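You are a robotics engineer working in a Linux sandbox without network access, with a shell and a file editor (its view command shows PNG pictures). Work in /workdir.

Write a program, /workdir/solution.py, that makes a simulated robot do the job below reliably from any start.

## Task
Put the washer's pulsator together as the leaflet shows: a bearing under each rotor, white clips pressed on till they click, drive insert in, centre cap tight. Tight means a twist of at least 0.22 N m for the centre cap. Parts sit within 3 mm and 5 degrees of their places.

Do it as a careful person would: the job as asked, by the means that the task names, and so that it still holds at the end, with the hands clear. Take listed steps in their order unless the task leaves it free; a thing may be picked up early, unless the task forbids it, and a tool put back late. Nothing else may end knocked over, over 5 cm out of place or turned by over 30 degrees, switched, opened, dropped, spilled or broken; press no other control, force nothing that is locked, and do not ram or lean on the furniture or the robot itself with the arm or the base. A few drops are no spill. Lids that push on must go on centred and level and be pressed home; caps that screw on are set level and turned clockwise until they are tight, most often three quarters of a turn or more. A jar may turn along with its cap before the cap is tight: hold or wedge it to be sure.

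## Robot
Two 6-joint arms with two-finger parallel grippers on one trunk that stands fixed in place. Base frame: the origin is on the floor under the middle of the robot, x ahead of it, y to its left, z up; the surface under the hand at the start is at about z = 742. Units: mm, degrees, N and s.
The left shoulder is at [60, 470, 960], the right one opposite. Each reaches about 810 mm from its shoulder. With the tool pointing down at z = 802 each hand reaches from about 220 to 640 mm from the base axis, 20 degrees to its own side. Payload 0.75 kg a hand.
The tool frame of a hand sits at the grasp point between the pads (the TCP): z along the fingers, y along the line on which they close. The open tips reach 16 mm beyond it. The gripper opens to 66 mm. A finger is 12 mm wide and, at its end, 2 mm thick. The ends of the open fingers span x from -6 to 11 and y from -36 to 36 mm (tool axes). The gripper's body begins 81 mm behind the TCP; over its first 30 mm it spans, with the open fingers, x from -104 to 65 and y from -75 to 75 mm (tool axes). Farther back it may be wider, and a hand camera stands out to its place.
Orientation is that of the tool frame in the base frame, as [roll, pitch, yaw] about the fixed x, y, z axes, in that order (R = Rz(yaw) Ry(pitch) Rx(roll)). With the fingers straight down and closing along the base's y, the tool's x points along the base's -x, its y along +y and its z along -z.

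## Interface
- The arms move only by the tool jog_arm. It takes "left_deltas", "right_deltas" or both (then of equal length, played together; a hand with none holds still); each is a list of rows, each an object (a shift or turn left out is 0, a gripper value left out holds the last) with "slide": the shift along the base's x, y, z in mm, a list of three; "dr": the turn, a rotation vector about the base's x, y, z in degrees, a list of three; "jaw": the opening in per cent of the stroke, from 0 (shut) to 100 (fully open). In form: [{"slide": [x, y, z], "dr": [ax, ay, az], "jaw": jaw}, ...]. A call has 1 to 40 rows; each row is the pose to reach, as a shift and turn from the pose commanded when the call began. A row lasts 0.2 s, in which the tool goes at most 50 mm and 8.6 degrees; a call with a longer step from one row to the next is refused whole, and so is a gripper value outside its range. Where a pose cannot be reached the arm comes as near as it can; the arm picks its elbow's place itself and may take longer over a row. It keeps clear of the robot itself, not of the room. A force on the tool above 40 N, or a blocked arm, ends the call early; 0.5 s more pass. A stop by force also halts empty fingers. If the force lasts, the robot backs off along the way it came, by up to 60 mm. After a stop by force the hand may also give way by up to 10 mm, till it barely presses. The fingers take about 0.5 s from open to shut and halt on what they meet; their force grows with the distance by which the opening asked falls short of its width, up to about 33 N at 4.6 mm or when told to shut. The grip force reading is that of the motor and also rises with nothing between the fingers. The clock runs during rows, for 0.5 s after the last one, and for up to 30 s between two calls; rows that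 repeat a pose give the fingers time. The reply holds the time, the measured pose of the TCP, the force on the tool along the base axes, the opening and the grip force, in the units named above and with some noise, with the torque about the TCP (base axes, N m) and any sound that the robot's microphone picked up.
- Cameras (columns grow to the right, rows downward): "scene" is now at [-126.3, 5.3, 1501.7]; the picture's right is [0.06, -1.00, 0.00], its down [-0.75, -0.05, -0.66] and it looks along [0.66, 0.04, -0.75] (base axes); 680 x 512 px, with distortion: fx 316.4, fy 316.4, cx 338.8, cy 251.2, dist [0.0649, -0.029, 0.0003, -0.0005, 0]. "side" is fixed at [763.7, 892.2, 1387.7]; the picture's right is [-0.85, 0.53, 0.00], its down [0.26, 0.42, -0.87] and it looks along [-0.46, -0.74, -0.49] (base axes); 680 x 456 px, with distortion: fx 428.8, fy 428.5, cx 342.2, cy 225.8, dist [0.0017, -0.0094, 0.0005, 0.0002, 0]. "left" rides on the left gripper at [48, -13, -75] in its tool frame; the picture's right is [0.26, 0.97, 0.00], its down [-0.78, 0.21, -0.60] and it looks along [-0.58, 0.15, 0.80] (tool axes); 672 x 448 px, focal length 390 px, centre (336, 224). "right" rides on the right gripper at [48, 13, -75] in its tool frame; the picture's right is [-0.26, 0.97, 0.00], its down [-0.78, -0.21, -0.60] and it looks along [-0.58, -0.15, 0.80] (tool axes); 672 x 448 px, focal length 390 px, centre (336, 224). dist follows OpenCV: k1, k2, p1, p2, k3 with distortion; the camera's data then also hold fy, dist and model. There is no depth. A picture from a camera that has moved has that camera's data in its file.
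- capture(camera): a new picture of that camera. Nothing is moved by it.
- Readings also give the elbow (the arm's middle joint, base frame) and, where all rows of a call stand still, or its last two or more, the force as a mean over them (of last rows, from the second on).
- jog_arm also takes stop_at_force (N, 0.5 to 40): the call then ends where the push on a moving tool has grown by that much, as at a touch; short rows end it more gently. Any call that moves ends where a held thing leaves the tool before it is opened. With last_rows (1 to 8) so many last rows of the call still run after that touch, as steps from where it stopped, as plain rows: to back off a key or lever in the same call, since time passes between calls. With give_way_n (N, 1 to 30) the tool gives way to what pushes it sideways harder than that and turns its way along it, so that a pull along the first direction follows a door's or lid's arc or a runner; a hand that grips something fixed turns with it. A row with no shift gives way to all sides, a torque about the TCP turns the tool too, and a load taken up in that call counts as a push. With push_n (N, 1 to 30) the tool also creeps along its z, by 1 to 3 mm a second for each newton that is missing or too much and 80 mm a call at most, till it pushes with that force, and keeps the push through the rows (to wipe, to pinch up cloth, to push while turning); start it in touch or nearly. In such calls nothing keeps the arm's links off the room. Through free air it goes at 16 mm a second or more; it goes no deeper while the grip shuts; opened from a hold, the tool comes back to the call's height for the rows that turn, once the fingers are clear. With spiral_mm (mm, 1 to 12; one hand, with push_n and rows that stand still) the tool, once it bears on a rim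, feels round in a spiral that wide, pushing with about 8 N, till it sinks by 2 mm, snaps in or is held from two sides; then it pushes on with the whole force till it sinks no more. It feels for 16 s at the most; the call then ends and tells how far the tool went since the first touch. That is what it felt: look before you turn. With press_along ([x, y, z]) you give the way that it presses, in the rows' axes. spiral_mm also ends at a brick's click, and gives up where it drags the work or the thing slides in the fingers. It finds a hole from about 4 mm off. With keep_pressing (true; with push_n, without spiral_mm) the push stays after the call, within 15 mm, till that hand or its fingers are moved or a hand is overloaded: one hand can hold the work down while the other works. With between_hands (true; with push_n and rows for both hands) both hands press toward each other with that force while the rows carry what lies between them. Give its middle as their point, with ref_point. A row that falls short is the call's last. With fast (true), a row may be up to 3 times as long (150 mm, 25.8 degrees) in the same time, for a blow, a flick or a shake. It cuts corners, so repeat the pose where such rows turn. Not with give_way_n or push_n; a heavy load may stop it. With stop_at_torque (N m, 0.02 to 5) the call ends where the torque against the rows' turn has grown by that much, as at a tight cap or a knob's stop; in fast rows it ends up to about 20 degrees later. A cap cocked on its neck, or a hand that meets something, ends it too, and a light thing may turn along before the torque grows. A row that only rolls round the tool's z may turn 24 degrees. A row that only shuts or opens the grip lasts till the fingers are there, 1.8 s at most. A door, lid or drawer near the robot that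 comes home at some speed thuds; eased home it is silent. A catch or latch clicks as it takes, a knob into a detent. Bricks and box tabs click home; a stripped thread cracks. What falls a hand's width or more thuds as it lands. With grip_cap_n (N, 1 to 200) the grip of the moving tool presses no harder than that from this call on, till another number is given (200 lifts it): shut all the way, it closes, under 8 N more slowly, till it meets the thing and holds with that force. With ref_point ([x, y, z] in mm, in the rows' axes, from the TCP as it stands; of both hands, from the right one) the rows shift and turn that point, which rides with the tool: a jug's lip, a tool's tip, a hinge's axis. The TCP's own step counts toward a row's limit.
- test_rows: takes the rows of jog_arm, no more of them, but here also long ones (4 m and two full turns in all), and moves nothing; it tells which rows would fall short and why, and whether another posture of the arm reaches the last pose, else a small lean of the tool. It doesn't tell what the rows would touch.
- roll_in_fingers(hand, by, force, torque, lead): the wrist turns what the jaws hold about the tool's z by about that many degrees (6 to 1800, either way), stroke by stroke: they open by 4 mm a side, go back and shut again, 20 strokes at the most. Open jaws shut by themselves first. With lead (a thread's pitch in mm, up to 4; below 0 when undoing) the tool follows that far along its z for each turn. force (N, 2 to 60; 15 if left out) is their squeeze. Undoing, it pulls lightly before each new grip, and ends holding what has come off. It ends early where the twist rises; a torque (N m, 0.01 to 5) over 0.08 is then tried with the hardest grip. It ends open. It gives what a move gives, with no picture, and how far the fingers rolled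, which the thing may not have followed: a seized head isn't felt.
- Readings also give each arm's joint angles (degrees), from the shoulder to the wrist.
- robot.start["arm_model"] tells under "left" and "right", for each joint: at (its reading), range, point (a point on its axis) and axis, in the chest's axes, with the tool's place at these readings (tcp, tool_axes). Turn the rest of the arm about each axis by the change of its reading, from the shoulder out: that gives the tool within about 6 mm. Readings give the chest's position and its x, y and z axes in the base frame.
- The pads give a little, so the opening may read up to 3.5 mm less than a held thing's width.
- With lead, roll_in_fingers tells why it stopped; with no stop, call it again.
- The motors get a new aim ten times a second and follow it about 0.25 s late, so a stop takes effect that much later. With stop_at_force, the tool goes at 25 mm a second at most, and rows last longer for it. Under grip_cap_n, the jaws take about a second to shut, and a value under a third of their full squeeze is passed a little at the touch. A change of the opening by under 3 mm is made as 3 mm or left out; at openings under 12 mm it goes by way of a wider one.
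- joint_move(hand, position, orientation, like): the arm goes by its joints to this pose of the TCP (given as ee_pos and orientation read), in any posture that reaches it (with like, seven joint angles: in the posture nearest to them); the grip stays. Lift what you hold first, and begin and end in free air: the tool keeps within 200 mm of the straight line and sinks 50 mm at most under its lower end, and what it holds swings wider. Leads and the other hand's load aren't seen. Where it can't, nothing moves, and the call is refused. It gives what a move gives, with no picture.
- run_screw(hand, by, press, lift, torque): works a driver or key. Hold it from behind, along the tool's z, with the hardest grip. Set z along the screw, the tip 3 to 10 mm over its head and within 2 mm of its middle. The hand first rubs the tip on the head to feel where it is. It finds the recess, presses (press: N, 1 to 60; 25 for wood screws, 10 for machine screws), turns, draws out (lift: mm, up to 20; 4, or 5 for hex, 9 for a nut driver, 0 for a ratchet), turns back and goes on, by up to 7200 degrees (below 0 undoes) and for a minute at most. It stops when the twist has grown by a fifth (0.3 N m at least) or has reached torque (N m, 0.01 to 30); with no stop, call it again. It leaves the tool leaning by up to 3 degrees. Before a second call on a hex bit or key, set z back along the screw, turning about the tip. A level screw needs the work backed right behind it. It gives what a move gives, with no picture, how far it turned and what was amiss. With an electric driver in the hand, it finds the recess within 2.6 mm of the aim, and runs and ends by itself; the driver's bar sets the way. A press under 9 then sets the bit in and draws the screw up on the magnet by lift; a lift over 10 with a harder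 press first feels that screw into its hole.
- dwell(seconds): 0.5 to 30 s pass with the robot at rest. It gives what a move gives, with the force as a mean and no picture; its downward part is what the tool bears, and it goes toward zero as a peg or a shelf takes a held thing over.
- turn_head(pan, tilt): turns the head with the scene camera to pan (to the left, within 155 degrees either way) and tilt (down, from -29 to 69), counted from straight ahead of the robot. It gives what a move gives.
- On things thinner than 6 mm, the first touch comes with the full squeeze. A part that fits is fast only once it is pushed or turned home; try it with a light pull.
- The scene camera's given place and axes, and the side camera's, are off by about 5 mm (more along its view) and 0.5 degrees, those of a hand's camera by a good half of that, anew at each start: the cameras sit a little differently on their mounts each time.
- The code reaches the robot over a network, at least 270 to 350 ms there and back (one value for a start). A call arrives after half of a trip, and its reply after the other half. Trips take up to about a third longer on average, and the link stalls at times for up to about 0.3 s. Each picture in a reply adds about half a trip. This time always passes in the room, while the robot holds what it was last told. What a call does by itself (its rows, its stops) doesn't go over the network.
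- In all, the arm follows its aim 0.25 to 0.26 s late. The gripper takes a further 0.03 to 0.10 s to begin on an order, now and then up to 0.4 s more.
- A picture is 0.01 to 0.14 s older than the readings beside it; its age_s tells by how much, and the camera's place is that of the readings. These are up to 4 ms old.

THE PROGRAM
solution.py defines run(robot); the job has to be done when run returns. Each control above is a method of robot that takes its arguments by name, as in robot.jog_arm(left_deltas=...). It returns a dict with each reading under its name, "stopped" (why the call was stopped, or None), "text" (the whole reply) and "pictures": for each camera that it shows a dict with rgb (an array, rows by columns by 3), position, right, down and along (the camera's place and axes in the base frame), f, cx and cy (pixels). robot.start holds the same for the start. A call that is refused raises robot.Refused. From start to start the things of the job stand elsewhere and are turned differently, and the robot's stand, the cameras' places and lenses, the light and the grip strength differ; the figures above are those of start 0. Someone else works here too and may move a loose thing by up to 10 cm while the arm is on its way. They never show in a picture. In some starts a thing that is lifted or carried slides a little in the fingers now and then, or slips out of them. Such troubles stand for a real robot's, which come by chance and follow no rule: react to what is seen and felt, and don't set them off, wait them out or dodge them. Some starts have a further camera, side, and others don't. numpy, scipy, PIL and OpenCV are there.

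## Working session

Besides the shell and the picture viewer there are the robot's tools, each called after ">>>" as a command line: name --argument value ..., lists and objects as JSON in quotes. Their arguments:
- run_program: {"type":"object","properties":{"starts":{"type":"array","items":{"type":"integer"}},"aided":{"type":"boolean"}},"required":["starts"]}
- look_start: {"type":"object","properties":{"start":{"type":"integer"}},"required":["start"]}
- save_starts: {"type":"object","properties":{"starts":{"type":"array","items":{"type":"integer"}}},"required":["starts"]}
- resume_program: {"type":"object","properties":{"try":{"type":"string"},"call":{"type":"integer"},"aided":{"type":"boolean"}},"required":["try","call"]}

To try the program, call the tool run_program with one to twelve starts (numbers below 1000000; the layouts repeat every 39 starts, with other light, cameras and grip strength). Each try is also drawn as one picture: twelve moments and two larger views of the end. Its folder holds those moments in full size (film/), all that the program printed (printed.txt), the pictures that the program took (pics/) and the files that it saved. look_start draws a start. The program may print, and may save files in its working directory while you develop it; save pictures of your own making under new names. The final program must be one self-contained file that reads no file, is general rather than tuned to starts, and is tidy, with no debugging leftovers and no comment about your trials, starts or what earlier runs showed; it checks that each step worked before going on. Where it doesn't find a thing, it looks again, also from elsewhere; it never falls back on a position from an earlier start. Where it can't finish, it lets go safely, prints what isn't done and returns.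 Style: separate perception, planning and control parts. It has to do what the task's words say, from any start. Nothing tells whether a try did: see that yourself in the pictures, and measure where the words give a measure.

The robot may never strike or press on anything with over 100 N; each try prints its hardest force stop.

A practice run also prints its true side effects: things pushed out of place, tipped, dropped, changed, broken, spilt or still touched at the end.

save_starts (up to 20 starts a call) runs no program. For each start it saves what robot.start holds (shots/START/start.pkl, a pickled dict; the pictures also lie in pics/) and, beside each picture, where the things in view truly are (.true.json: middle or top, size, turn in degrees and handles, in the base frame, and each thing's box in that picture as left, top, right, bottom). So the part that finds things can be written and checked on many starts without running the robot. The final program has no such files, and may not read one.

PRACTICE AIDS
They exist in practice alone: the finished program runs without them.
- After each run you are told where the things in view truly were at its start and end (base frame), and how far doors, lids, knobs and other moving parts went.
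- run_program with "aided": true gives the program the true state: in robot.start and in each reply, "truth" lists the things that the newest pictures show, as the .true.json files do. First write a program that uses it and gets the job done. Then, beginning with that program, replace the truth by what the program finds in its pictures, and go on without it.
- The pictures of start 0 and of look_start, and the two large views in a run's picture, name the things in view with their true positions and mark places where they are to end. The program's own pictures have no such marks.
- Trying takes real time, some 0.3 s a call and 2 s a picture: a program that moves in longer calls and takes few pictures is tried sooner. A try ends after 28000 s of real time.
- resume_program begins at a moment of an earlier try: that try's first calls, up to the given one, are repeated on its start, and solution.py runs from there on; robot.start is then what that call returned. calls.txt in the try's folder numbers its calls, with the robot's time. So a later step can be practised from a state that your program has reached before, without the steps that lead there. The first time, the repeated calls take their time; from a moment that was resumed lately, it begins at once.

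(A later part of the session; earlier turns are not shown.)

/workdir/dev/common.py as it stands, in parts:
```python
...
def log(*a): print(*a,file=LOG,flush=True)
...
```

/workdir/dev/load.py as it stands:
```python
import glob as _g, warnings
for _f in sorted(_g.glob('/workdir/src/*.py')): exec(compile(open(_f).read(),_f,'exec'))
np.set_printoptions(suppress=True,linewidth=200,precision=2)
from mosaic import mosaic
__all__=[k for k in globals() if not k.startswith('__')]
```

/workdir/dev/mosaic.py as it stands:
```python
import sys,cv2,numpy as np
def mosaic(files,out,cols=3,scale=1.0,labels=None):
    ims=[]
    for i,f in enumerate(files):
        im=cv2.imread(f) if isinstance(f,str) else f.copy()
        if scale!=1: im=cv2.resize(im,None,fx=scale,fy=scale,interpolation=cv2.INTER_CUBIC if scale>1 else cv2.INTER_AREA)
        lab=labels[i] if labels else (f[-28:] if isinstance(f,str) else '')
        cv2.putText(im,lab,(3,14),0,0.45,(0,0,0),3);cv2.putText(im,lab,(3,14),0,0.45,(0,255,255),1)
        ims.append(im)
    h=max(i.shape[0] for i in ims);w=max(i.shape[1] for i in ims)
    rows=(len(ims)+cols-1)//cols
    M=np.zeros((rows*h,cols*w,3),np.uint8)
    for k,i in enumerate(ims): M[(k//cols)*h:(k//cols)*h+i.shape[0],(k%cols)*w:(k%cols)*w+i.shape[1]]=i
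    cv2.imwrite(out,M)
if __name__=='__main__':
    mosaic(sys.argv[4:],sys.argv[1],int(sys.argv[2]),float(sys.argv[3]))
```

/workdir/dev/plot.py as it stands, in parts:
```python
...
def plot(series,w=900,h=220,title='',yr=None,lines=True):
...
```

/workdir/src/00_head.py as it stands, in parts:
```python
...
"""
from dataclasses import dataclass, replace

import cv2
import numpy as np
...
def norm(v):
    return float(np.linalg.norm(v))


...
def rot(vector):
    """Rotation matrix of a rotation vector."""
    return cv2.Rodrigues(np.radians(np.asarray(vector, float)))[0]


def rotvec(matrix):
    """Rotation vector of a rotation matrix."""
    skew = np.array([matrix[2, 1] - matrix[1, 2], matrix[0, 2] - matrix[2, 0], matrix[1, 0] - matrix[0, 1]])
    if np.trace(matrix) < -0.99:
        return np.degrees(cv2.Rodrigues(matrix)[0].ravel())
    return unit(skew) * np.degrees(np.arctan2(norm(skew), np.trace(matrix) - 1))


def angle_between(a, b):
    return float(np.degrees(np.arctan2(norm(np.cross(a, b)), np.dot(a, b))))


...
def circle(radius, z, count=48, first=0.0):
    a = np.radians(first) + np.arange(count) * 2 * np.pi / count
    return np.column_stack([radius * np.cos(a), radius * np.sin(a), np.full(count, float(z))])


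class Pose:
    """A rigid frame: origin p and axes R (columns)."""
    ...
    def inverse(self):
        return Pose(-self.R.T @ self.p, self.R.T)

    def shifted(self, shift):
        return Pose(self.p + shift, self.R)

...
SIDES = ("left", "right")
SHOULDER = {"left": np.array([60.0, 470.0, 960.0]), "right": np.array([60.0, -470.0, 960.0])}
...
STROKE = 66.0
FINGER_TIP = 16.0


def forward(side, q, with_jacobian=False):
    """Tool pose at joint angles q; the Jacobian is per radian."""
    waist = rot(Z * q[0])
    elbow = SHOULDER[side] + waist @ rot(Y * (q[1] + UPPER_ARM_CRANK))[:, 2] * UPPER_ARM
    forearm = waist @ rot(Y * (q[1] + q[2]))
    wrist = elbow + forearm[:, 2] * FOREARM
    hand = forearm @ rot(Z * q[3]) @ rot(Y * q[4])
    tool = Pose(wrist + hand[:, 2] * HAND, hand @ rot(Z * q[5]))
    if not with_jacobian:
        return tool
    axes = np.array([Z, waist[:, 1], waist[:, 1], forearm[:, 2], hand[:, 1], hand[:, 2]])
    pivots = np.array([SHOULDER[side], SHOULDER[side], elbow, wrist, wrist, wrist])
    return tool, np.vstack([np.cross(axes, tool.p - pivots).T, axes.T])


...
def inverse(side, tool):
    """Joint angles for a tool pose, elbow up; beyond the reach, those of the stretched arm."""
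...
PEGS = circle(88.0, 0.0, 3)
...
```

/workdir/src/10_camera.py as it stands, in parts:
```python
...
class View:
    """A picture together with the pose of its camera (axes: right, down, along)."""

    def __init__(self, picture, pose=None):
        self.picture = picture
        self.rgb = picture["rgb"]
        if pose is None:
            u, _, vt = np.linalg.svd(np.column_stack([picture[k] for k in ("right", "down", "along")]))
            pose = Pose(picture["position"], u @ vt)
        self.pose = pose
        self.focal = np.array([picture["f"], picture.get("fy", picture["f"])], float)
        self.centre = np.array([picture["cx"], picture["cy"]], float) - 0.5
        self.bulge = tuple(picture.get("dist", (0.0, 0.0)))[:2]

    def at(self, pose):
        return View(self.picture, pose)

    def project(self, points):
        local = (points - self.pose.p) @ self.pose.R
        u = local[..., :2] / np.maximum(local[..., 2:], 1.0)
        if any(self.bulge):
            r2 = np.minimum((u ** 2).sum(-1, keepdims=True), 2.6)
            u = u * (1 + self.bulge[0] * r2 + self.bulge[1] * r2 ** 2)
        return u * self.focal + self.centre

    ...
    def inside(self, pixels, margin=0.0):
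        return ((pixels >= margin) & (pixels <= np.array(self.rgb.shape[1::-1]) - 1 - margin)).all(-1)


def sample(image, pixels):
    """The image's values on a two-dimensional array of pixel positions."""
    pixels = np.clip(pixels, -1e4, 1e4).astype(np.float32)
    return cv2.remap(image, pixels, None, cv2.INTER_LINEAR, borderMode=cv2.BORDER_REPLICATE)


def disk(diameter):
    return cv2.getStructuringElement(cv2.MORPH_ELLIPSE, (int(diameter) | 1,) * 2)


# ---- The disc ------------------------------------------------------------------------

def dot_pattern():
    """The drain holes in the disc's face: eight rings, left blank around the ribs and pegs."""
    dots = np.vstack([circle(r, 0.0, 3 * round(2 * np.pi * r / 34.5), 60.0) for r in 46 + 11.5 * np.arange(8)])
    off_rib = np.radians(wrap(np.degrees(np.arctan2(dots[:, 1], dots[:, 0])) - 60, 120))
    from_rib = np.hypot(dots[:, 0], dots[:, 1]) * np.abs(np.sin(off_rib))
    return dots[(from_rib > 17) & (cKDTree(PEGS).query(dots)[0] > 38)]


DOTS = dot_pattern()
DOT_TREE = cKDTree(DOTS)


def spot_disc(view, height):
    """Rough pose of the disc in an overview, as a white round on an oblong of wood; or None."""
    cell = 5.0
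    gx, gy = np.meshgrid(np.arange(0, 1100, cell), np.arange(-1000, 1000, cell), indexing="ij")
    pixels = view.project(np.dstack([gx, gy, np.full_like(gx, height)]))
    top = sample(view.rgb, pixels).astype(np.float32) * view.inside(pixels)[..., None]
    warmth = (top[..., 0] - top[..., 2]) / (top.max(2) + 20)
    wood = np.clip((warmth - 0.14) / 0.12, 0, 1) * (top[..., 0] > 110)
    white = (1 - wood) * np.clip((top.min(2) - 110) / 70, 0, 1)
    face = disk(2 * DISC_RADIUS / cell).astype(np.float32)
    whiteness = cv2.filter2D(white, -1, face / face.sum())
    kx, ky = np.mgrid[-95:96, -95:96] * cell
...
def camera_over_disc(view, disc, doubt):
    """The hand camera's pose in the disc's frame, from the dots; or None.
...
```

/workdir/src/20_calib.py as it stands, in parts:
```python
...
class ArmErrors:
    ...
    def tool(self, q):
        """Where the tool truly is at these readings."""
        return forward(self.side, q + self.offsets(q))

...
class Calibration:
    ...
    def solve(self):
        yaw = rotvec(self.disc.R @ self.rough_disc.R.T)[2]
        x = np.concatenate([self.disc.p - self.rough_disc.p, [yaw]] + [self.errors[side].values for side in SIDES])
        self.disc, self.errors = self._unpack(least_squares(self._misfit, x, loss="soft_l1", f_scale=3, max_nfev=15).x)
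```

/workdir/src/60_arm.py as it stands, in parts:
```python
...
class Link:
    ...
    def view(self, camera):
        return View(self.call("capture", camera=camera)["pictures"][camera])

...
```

View /workdir/tmp/a.png

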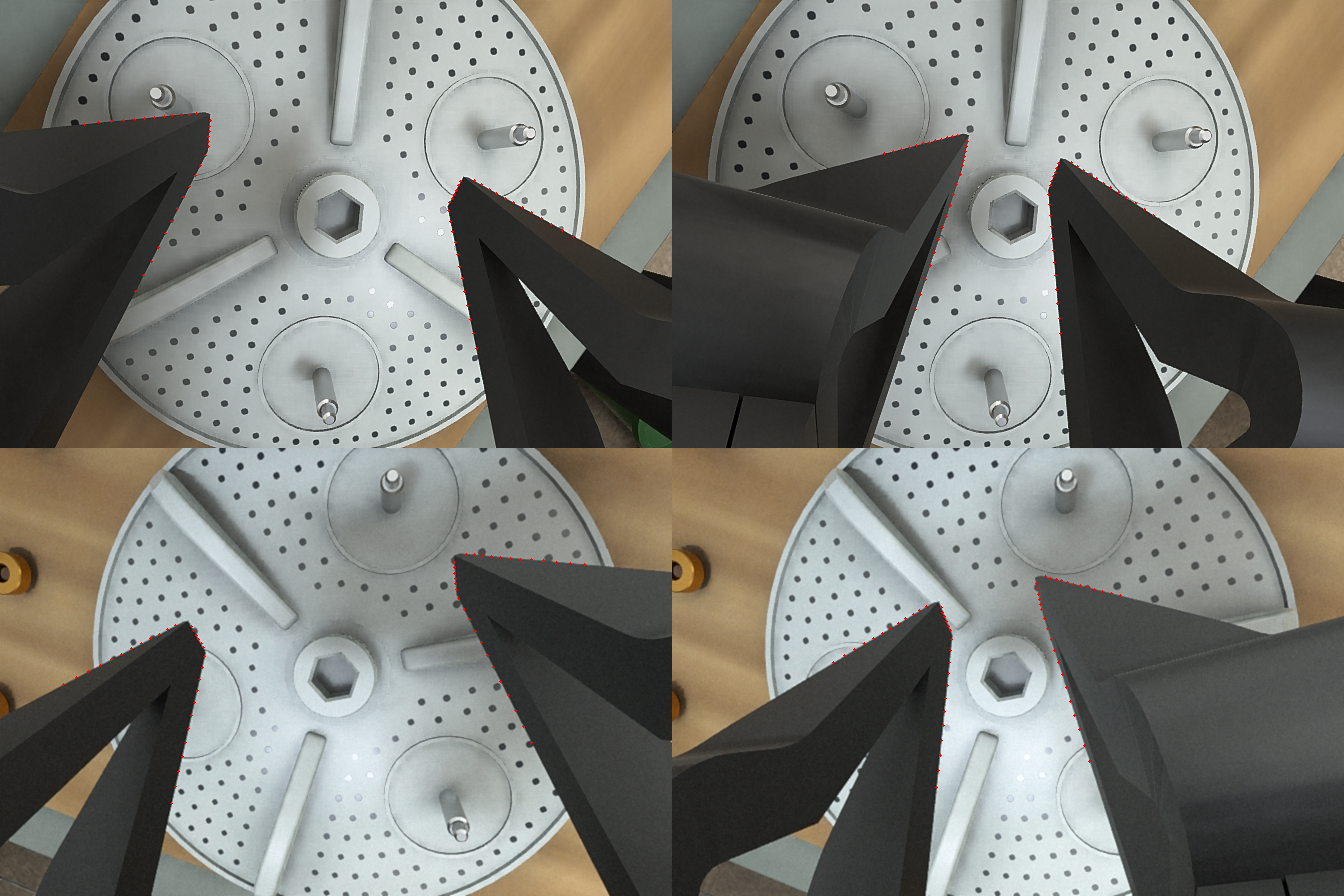

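```bash
cd /workdir
python - <<'EOF'
s=open('src/00_head.py').read()
s=s.replace("FINGER_TIP = 16.0\n","FINGERTIPS = np.array([3.4, 0.0, 16.0])\n")
s=s.replace('''def forward(side''','''def finger_section(back):
    """Bounds of a finger that far behind its tip: least and greatest x, inner and outer y beyond the opening."""
    return -1.5 - 0.357 * back, 8.3 + 0.204 * back, 0.098 * back, 2.1 + 0.433 * back


def forward(side''',1)
s=s.replace("from dataclasses import dataclass, replace\n","from dataclasses import dataclass, replace\nfrom functools import cached_property\n")
open('src/00_head.py','w').write(s)
s=open('src/10_camera.py').read()
s=s.replace('''    """A picture together with the pose of its camera (axes: right, down, along)."""

    def __init__(self, picture, pose=None):
        self.picture = picture
''','''    """A picture with the pose of its camera (axes: right, down, along); for a hand's, also of tool and fingers."""

    def __init__(self, picture, pose=None, tool=None, opening=None):
        self.picture, self.tool, self.opening = picture, tool, opening
''')
s=s.replace('''margin)).all(-1)

''','''margin)).all(-1)

    def shows(self, points):
        """Which points lie in the picture and not behind a finger."""
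        shown = self.inside(self.project(points), 3.0)
        if self.tool is None:
            return shown
        eye, local = self.tool.inverse() @ self.pose.p, self.tool.inverse() @ points
        for finger in (1, -1):
            near, far = self._outside_finger(eye, finger), self._outside_finger(local, finger)
            crossing = near / (near - far + 1e-9)
            enters = np.where(near > far, crossing, 0).max(-1)
            leaves = np.where(near > far, 1, crossing).min(-1)
            shown &= enters >= leaves
        return shown

    def _outside_finger(self, local, finger):
        back = FINGERTIPS[2] - local[..., 2]
        x, y = local[..., 0], finger * local[..., 1] - self.opening / 2
        low, high, inner, outer = finger_section(back)
        return np.stack([-back, low - x, x - high, inner - y, y - outer], -1) - 0.6

    @cached_property
    def tones(self):
        """Lightness and two colour differences on a logarithmic scale."""
        logs = np.log(cv2.GaussianBlur(self.rgb.astype(np.float32), (0, 0), 0.8) + 25)
        return logs @ np.float32([[0.33, 0.6, -0.5], [0.34, 0, 1], [0.33, -0.6, -0.5]])

    @cached_property
    def edges(self):
        """Sharp edges as vectors up to length one, pointing at twice the angle of the edge's normal."""
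        fine = self.tones - cv2.GaussianBlur(self.tones, (0, 0), 4)
        gx, gy, fx, fy = (cv2.Sobel(image, -1, i, 1 - i, scale=1 / 8) for image in (self.tones, fine) for i in (1, 0))
        power = np.maximum((gx * fx + gy * fy).sum(2), 0)
        scale = power / (power + 0.016 ** 2) / ((gx * gx + gy * gy).sum(2) + 1e-9)
        return np.dstack([(gx * gx - gy * gy).sum(2), 2 * (gx * gy).sum(2)]) * scale[..., None]

''',1)
open('src/10_camera.py','w').write(s)
EOF
cat > src/15_outline.py <<'EOF'


# ---- Outlines ------------------------------------------------------------------------

def straight_edge(a, b, faces=(None, None), sharp=True, spacing=2.5):
    """Short pieces of an edge, each a row: middle, run, the normals of its two faces, and whether it is sharp."""
    count = max(1, round(norm(b - a) / spacing))
    normals = [np.zeros(3) if face is None else face for face in faces]
    return [np.r_[a + (i + 0.5) / count * (b - a), (b - a) / count, normals[0], normals[1], sharp]
            for i in range(count)]


def turned_edges(profile, creases, sides=36):
    """Edges of a solid turned from a profile of (radius, z); those not named as creases show only in silhouette."""
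    rings = np.array([circle(radius, z, sides) for radius, z in profile])
    ahead = np.roll(rings, -1, 1)
    faces = np.cross(ahead[:-1] - rings[1:], ahead[1:] - rings[:-1])
    faces = np.concatenate([[np.tile(-Z, (sides, 1))], faces / np.linalg.norm(faces, axis=2, keepdims=True),
                            [np.tile(Z, (sides, 1))]])
    pieces = []
    for i, k in np.ndindex(len(rings), sides):
        pieces += straight_edge(rings[i, k], ahead[i, k], faces[i:i + 2, k], i in creases)
        if i:
            pieces += straight_edge(rings[i - 1, k], rings[i, k], faces[i, [k - 1, k]], sides <= 6)
    return pieces


def hole_edge(radius, z, face):
    rim = circle(radius, z, 20)
    return [piece for k in range(20) for piece in straight_edge(rim[k - 1], rim[k], (face, face))]


class Outline:
    """The edges of a solid, to be matched with pictures."""

    def __init__(self, pieces):
        self.points, self.runs, self.face_a, self.face_b, sharp = np.split(np.array(pieces), [3, 6, 9, 12], 1)
        self.sharp = sharp[:, 0] > 0

    def trace(self, view, pose):
        """The pieces that a view shows: their points, pixels, normals in the picture and lengths in pixels."""
        sight = pose.inverse() @ view.pose.p - self.points
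        a, b = (sight * self.face_a).sum(1) >= 0, (sight * self.face_b).sum(1) >= 0
        facing = (a != b) | (a & self.sharp)
        points, runs = pose @ self.points[facing], self.runs[facing] @ pose.R.T
        shown = view.shows(points)
        pixels = view.project(points[shown])
        along = view.project(points[shown] + runs[shown]) - pixels
        lengths = np.linalg.norm(along, axis=1) + 1e-9
        return points[shown], pixels, along[:, ::-1] * (1, -1) / lengths[:, None], lengths

    def match(self, view, pose, shifts=((0.0, 0.0),), edges=None):
        """For each shift in the picture, the share of the outline that lies on edges."""
        _, pixels, normals, lengths = self.trace(view, pose)
        if len(pixels) < 6:
            return np.zeros(len(shifts))
        found = sample(view.edges if edges is None else edges, np.asarray(shifts)[:, None] + pixels)
        doubled = np.column_stack([normals[:, 0] ** 2 - normals[:, 1] ** 2, 2 * normals.prod(1)])
        return (found * doubled).sum(2) @ lengths / lengths.sum()

    def slide(self, view, poses, reach):
        """Each pose moved across the view, by up to reach (mm), to its best match; the best comes first."""
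        scale = view.focal[0] / (view.pose.inverse() @ poses[0].p)[2]
        blur = max(1.0, 0.6 * scale)
        edges = cv2.GaussianBlur(view.edges, (0, 0), blur)
        steps = np.arange(-reach * scale, reach * scale + 1, 1.4 * blur)
        shifts = np.dstack(np.meshgrid(steps, steps)).reshape(-1, 2)
        found = []
        for pose in poses:
            scores = self.match(view, pose, shifts, edges)
            found.append((scores.max(), pose.shifted(view.pose.R[:, :2] @ shifts[scores.argmax()] / scale)))
        return [pose for _, pose in sorted(found, key=lambda item: -item[0])]

    def _pulls(self, view, pose, reach):
        """For each piece: how it moves with the pose, how far off the nearest edge lies, and its weight."""
        points, pixels, normals, lengths = self.trace(view, pose)
        if not len(points):
            return np.empty((0, 8))
        steps = np.arange(-reach - 1, reach + 1.1, 0.25)
        tones = sample(view.tones, pixels[:, None] + normals[:, None] * steps[:, None])
        slope = ndimage.gaussian_filter1d(np.linalg.norm(tones[:, 6:] - tones[:, :-6], axis=2) / 1.5, 1.5)
        middle, steps = slope[:, 1:-1], steps[4:-4]
        merit = ((middle > slope[:, :-2]) & (middle >= slope[:, 2:])) * middle ** 2 / (middle ** 2 + 0.035 ** 2)
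        best = (merit * (1 - 0.4 * (steps / reach) ** 2)).argmax(1)
        moves = np.column_stack([((view.project(points + 0.1 * e) - pixels) * normals).sum(1) * 10 for e in np.eye(3)])
        return np.column_stack([moves, np.radians(np.cross(points - pose.p, moves)), steps[best],
                                merit[np.arange(len(best)), best] * np.minimum(lengths / 8, 1)])

    def fit(self, views, pose, expected, spread, axes=np.eye(3), reaches=(7, 5, 3, 2)):
        """Draws a pose onto the edges. spread: how far it may be from the expected one, along and about the axes."""
        frame = np.kron(np.eye(2), axes)
        hold = frame @ np.diag(1 / np.square(spread)) @ frame.T
        for reach in reaches:
            pulls = np.vstack([self._pulls(view, pose, reach) for view in views])
            jac, miss, step = pulls[:, :6], pulls[:, 6], np.zeros(6)
            back = hold @ np.r_[expected.p - pose.p, rotvec(expected.R @ pose.R.T)]
            for slack in (reach, reach / 2, reach / 4):
                weighted = jac.T * pulls[:, 7] / (1 + ((miss - jac @ step) / slack) ** 2)
                step = np.linalg.solve(weighted @ jac + hold, weighted @ miss + back)
            pose = Pose(pose.p + step[:3], rot(step[3:]) @ pose.R)
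        return pose


def find_fingertips(views):
    """Where the middle of the open fingertips lies in the camera's frame, from pictures with unlike backgrounds."""
    pieces = []
    for finger in (1, -1):
        def corner(back, x, y):
            bounds = finger_section(back)
            return np.array([bounds[x], finger * (views[0].opening / 2 + bounds[y]), FINGERTIPS[2] - back]) - FINGERTIPS
        pieces += (straight_edge(corner(0, 0, 2), corner(0, 1, 2), spacing=1.5)
                   + straight_edge(corner(1, 0, 2), corner(36, 0, 2)) + straight_edge(corner(1, 1, 3), corner(27, 1, 3)))
    fingers = Outline(pieces)
    blend = View({**views[0].picture, "rgb": np.mean([view.rgb for view in views], 0)}, Pose())
    expected = views[0].pose.inverse() @ views[0].tool @ Pose(FINGERTIPS)
    rough = fingers.slide(blend, [expected.shifted(Z * depth) for depth in (-4, 0, 4)], 8.0)[0]
    return fingers.fit([blend], rough, expected, (4, 4, 4, 0.4, 0.4, 0.4), reaches=(10, 7, 5, 3, 2)).p
EOF
cat > dev/t_fing.py <<'EOF'
from load import *
import pickle
F=pickle.load(open('../tmp/fing.pkl','rb')); i=0
for n in (0,2,14,17):
    D=[d for d in pickle.load(open(f'../runs/010_start{n}/D.pkl','rb')) if d['tag']=='cal']
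    for s in SIDES:
        V=[View(d['pic'],Pose(*d['cam']),Pose(*d['tool']),d['gap']) for d in D if d['side']==s]
        ref=Pose(*F[i][0]).inverse()@FINGERTIPS; i+=1
        print(find_fingertips(V)-ref,find_fingertips(V[:3])-ref,V[0].pose.inverse()@V[0].tool@FINGERTIPS-ref)
T={}
for n in (0,2,14,17):
  for d in pickle.load(open(f'../runs/010_start{n}/D.pkl','rb')):
    for t in d['truth'] or []: T[t['name']]=t
for t in T.values(): print({k:v for k,v in t.items() if k in('name','size','centre','foot_top_z')})
EOF
cd dev && python t_fing.py
```

```text
[ 0.04  0.05 -0.09] [ 0.05  0.06 -0.12] [ 0.33 -0.84  0.21]
[ 0.06  0.15 -0.15] [ 0.07  0.16 -0.15] [ 2.51 -0.81  4.38]
[ 0.09  0.14 -0.23] [ 0.13  0.13 -0.24] [-1.09  0.57  2.11]
[ 0.06  0.12 -0.13] [ 0.07  0.1  -0.06] [ 5.18 -1.51  2.05]
[ 0.07  0.2  -0.43] [ 0.07  0.21 -0.5 ] [ 0.36  1.87 -3.6 ]
[ 0.06  0.06 -0.15] [ 0.05  0.04 -0.11] [ 2.63  1.32 -0.76]
[ 0.07  0.05 -0.09] [ 0.11  0.06 -0.16] [ 0.31  0.62 -2.08]
[ 0.06  0.18 -0.14] [ 0.07  0.15 -0.06] [ 2.51  0.09 -4.57]
{'name': 'rotor bearing', 'centre': [580.0, 187.0, 754.0], 'size': [26.0, 26.0, 8.0], 'foot_top_z': [750.0, 758.0]}
{'name': 'small rotor', 'centre': [534.0, 250.0, 757.0], 'size': [56.0, 56.0, 22.0], 'foot_top_z': [746.0, 768.0]}
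{'name': 'drive insert', 'centre': [338.0, -291.0, 760.0], 'size': [19.0, 22.0, 28.0], 'foot_top_z': [746.0, 774.0]}
{'name': 'rotor clip', 'centre': [404.0, -435.0, 752.0], 'size': [20.0, 20.0, 13.0], 'foot_top_z': [746.0, 759.0]}
{'name': 'centre cap', 'centre': [611.0, -341.0, 761.0], 'size': [54.0, 54.0, 31.0], 'foot_top_z': [746.0, 777.0]}
{'name': 'pulsator disc', 'centre': [492.0, -25.0, 779.0], 'size': [280.0, 280.0, 60.0], 'foot_top_z': [749.0, 809.0]}
{'name': 'pulsator parts board', 'centre': [492.0, -25.0, 747.0], 'size': [840.0, 320.0, 26.0], 'foot_top_z': [734.0, 760.0]}
{'name': 'pulsator leaflet', 'centre': [790.0, -45.0, 866.0], 'size': [420.0, 193.0, 265.0], 'foot_top_z': [734.0, 999.0]}
{'name': 'teal t-shirt', 'centre': [756.0, -394.0, 763.0]}
```

```bash
cd /workdir/dev && python -c "
from load import *
import pickle
ims=[]
for nm in ('centre cap','small rotor'):
  C=[]
  for n in (0,2,14,17):
    for d in pickle.load(open(f'../runs/010_start{n}/D.pkl','rb'))[1:]:
        v=View(d['pic'],Pose(*d['cam']),Pose(*d['tool']),d['gap'])
        for t in d['truth']:
            c=np.array(t['centre'])
            if t['name']==nm and v.shows(c+circle(25,0,8)).all():
                dist=norm(c-v.pose.p); C.append((angle_between(v.pose.p-c,Z)-dist/9,v,c,dist))
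  for _,v,c,dist in sorted(C,key=lambda x:-x[0])[:4]:
    u=v.project(c); r=int(54*390/dist*0.8+8)
    ims.append(cv2.resize(cv2.getRectSubPix(v.rgb,(2*r,2*r),tuple(map(float,u))),(400,400),interpolation=cv2.INTER_CUBIC)[::-1,::-1,::-1].copy())
mosaic(ims,'../tmp/a.png',4)
"
```

```text
(no output)
```

View /workdir/tmp/a.png

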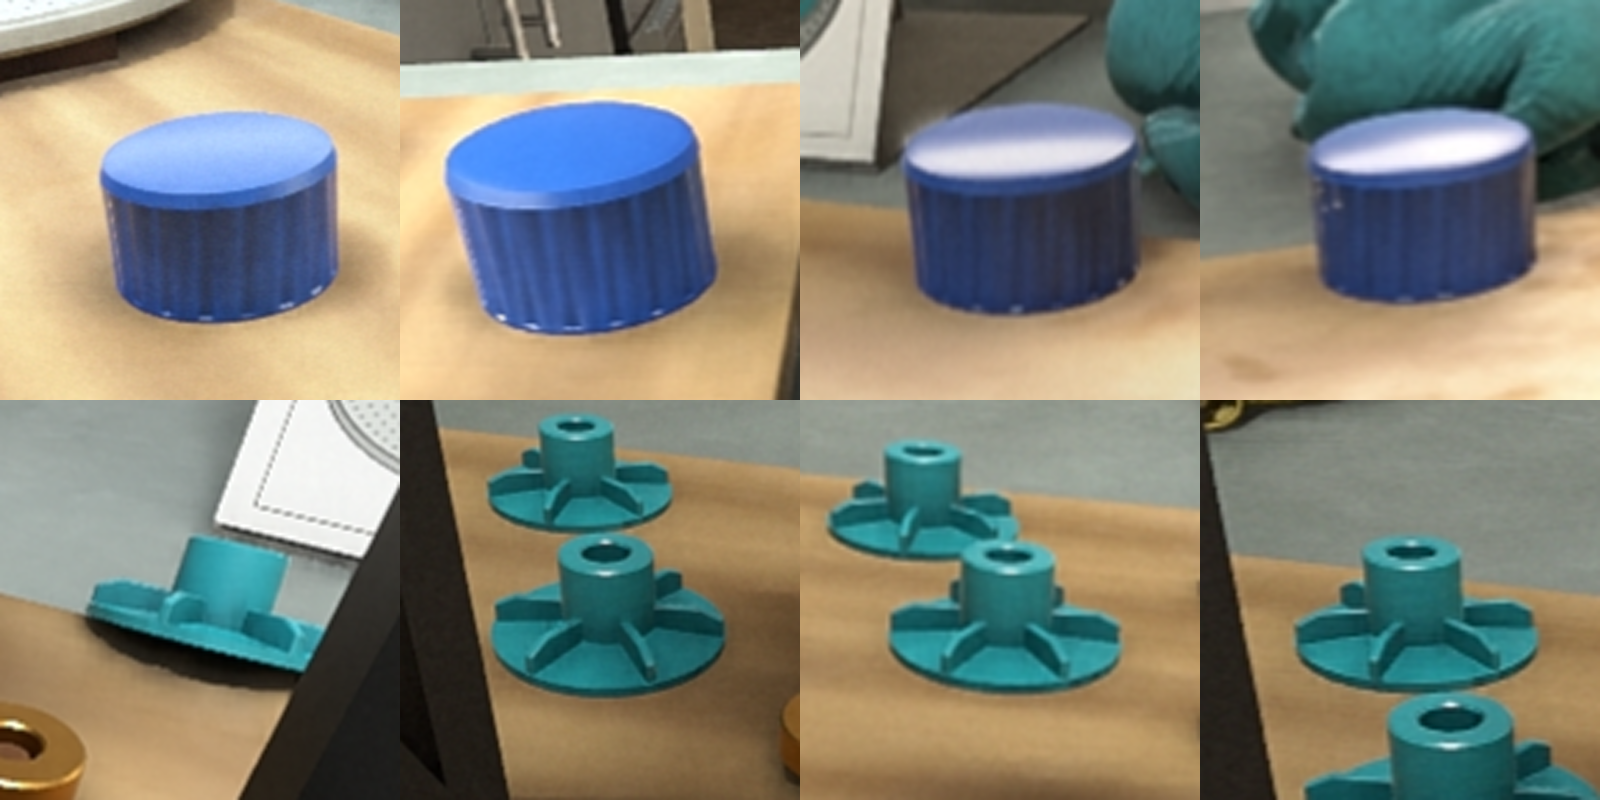

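```bash
cd /workdir/dev && cat > dims.py <<'EOF'
from load import *
import pickle,sys
def mk(nm,p):
    if nm=='rotor bearing': r,h,rh=p; return Outline(turned_edges([(r,-4),(r,h-4)],(0,1))+hole_edge(rh,h-4,Z))
    if nm=='small rotor': R,t,r,h,rh=p; return Outline(turned_edges([(R,-11),(R,t-11)],())+turned_edges([(r,-4),(r,h-11)],(1,))[36:]+hole_edge(rh,h-11,Z))
    if nm=='rotor clip': r,h,f=p; return Outline(turned_edges([(r,-6.5),(r,h-f-6.5),(r-.3*f,h-.3*f-6.5),(r-f,h-6.5)],(0,2)))
    if nm=='drive insert': r,h,c,cz,rh=p; return Outline(turned_edges([(r-c,-14),(r,cz-14),(r,h-cz-14),(r-c,h-14)],(0,1,2,3),6)+hole_edge(rh,h-14,Z))
    if nm=='centre cap': r,h,r2,h2=p; return Outline(turned_edges([(r,-15.5),(r,h-15.5),(r2,h2-15.5)],(0,1,2)))
P={'rotor bearing':[13,8,5.8],'small rotor':[28,1.5,10.5,22,5.6],'rotor clip':[10,13,1.5],'drive insert':[11,28,1.2,1.2,5.4],'centre cap':[27,26,25.5,29]}
ims=[]
for nm,p in P.items():
    G={}
    for n in (0,2,14,17):
      for d in pickle.load(open(f'../runs/010_start{n}/D.pkl','rb')):
        if d['tag']==nm and d['t'].get('tilt',0)==0 and not(n==0 and nm=='rotor clip'): G.setdefault((n,tuple(d['t']['centre'])),[]).append((View(d['pic'],Pose(*d['cam']),Pose(*d['tool']),d['gap']),d['t']))
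    p=np.array(p,float); o=mk(nm,p); S=[]
    for (n,c),l in G.items():
        for v,t in l:
            e=Pose(c,rot(Z*(t['yaw']+30))); ps=o.slide(v,[e],14)[0]; ps=o.fit([v],ps,e,(30,30,10,.01,.01,5)); S.append([v,ps,e])
    for it in range(5):
        o=mk(nm,p); os_=[mk(nm,p+1e-3*e) for e in np.eye(len(p))]; H=np.eye(len(p))*2; g=np.zeros(len(p))
        for s in S:
            v,ps,e=s; ps=s[1]=o.fit([v],ps,e,(30,30,10,.01,.01,5),reaches=(3,2)); pu=o._pulls(v,ps,3); _,px,N,_=o.trace(v,ps)
            try: Jp=np.column_stack([((oo.trace(v,ps)[1]-px)*N).sum(1)*1e3 for oo in os_])
            except ValueError: continue
            w=np.sqrt(pu[:,7]/(1+pu[:,6]**2))[:,None]; A=pu[:,:3]*w; B=Jp*w; y=pu[:,6]*w[:,0]
            B-=A@np.linalg.lstsq(A,B,rcond=None)[0]; H+=B.T@B; g+=B.T@y
        H[0,0]+=1e6; p+=np.linalg.solve(H,g)
    print(nm,p,'dz',np.array([(ps.p-e.p)[2] for v,ps,e in S]).round(1),'match',np.array([o.match(v,ps)[0] for v,ps,e in S]))
    for v,ps,e in S[:6]:
        u=v.project(ps.p); r=int(p[0]*2*390/norm(ps.p-v.pose.p)*0.7+20); im=cv2.resize(cv2.getRectSubPix(v.rgb,(2*r,2*r),tuple(map(float,u))),(270,270),interpolation=cv2.INTER_CUBIC)[...,::-1].copy()
        for q in o.trace(v,ps)[1]: cv2.circle(im,tuple(np.round((q-u)*135/r+134.5).astype(int)),1,(0,0,255),-1)
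        ims.append(im)
mosaic(ims,'../tmp/a.png',6)
EOF
python dims.py; for n in 0 2 14 17; do grep -E '^\[[0-9 ]{3}\.' ../runs/010_start$n/log.txt | cut -c1-30; done
```

```text
rotor bearing [13.    8.39  5.78] dz [-6.2 -5.  -6.  -4.7 -6.1 -5.4 -1.4 -2.1 -3.  -1.3 -1.6 -0.9 -4.6 -5.9 -6.3 -5.5 -4.2 -5.5 -6.2 -5.8 -8.1 -6.2 -4.8 -6.6] match [0.98 0.95 0.98 0.89 0.98 0.88 0.96 0.96 0.95 0.96 0.94 0.96 0.98 0.94 0.94 0.79 0.91 0.83 0.98 0.94 0.92 0.83 0.92 0.85]
small rotor [28.    2.27 11.01 21.06  5.55] dz [-0.2 -0.5  0.3 -0.8  3.4  2.3 -3.2 -3.6 -3.6 -2.2 -3.  -3.3] match [0.93 0.88 0.9  0.83 0.87 0.79 0.84 0.85 0.91 0.74 0.92 0.85]
rotor clip [10.   13.47  0.7 ] dz [ 1.3 -3.8 -5.3 -3.6 -5.4 -2.7 -5.2 -0.7 -3.4 -0.1 -2.6] match [0.95 0.95 0.85 0.98 0.9  0.95 0.82 0.97 0.86 0.94 0.88]
drive insert [11.   28.45  1.39  1.79  5.1 ] dz [ 0.9  0.9  1.  -1.7 -2.9 -2.4 -2.9] match [0.79 0.79 0.79 0.78 0.79 0.84 0.83]
centre cap [27.   26.69 26.09 30.21] dz [-1.1 -2.8 -1.5 -2.8 -1.1 -1.8] match [0.97 0.94 0.96 0.92 0.96 0.92]
[466.46 -16.22 779.37] -102.43
[467.77 -15.34 779.8 ] -102.18
[474.05 -56.36 769.77] -93.931
[477.61 -52.92 770.05] -93.626
[455.07  28.78 785.04] -79.303
[457.56  30.53 784.91] -78.918
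[499.15 -24.41 770.86] -92.603
[494.85 -28.69 770.31] -93.054
```

View /workdir/tmp/a.png

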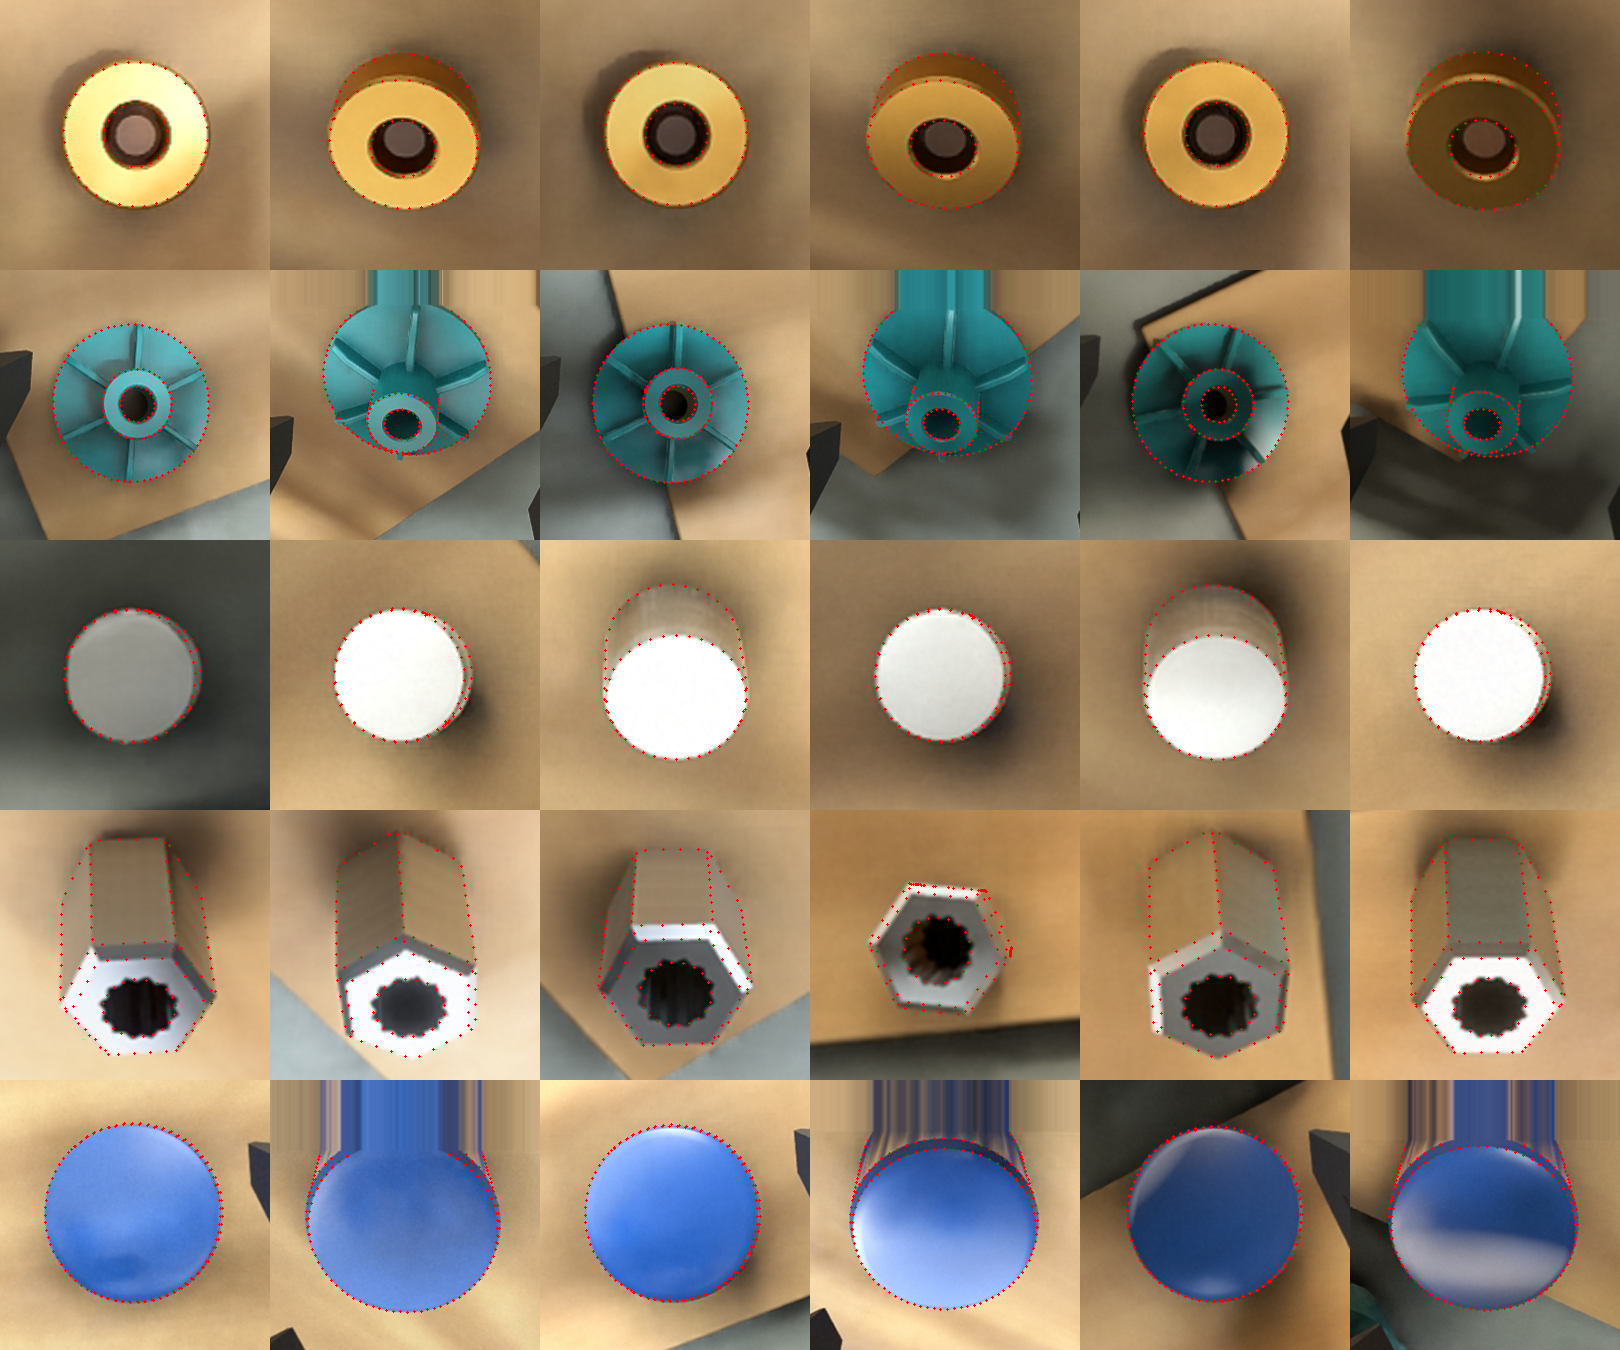

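```bash
cd /workdir/dev && python -c "
from load import *
import pickle,json,glob
from plot import plot
st=pickle.load(open('../shots/0/start.pkl','rb'))
m=st['arm_model']['right']; print([j['range'] for j in (m['joints'] if 'joints' in m else m)])
P={}; ds=[]
for n in range(39):
    T={}
    for f in glob.glob(f'../shots/{n}/pics/*.true.json'):
        j=json.load(open(f)); j=j if isinstance(j,list) else j.get('things',j)
        for t in j: T[(t['name'],tuple(t.get('centre',[0])))]=t
    b=[t for t in T.values() if t['name']=='pulsator parts board'][0]; d=Pose(b['centre'],rot(Z*(b['yaw']+90)))
    ds.append((n,int(min(norm((d.p-SHOULDER[s])[:2]) for s in SIDES)),int(max(min(norm((p-SHOULDER[s])[:2]) for s in SIDES) for p in d@PEGS))))
    for t in T.values():
        if 'centre' in t: P.setdefault(t['name'],[]).append(d.inverse()@np.array(t['centre']))
print(ds)
for k,v in P.items(): v=np.array(v); print(k,len(v),v.min(0)[:2],v.max(0)[:2])
S=[(-np.array(P[k])[:,1],np.array(P[k])[:,0]) for k in ('centre cap','rotor clip','small rotor','rotor bearing','drive insert','teal t-shirt')]+[([-420,420,420,-420],[-160,-160,160,160])]
im=plot(S,w=1340,h=640,lines=False)
D=[d for d in pickle.load(open('../runs/010_start0/D.pkl','rb')) if d['tag']=='cal']; ims=[]
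for d in (D[3],D[8]):
    v=View(d['pic'],Pose(*d['cam'])); v=v.at(camera_over_disc(v,Pose(*d['disc']),20)); i=cv2.resize(v.rgb[...,::-1],None,fx=2,fy=2,interpolation=cv2.INTER_CUBIC)
    for a in (60,180,300):
        for r in np.linspace(38,134,13):
            for y in (-4,4):
                for z,c in ((0,(255,0,0)),(8+(r-38)*.2,(0,0,255))): cv2.circle(i,tuple(np.round(v.project(rot(Z*a)@[r,y,z])*2+.5).astype(int)),2,c,-1)
    for p in circle(140,3,60): cv2.circle(i,tuple(np.round(v.project(p)*2+.5).astype(int)),2,(0,200,0),-1)
    ims.append(i[:700,250:1150])
mosaic(ims,'../tmp/a.png',2); cv2.imwrite('../tmp/p.png',im)
"
```

```text
Traceback (most recent call last):
  File "<string>", line 6, in <module>
    m=st['arm_model']['right']; print([j['range'] for j in (m['joints'] if 'joints' in m else m)])
                                       ~^^^^^^^^^
TypeError: string indices must be integers, not 'str'
```

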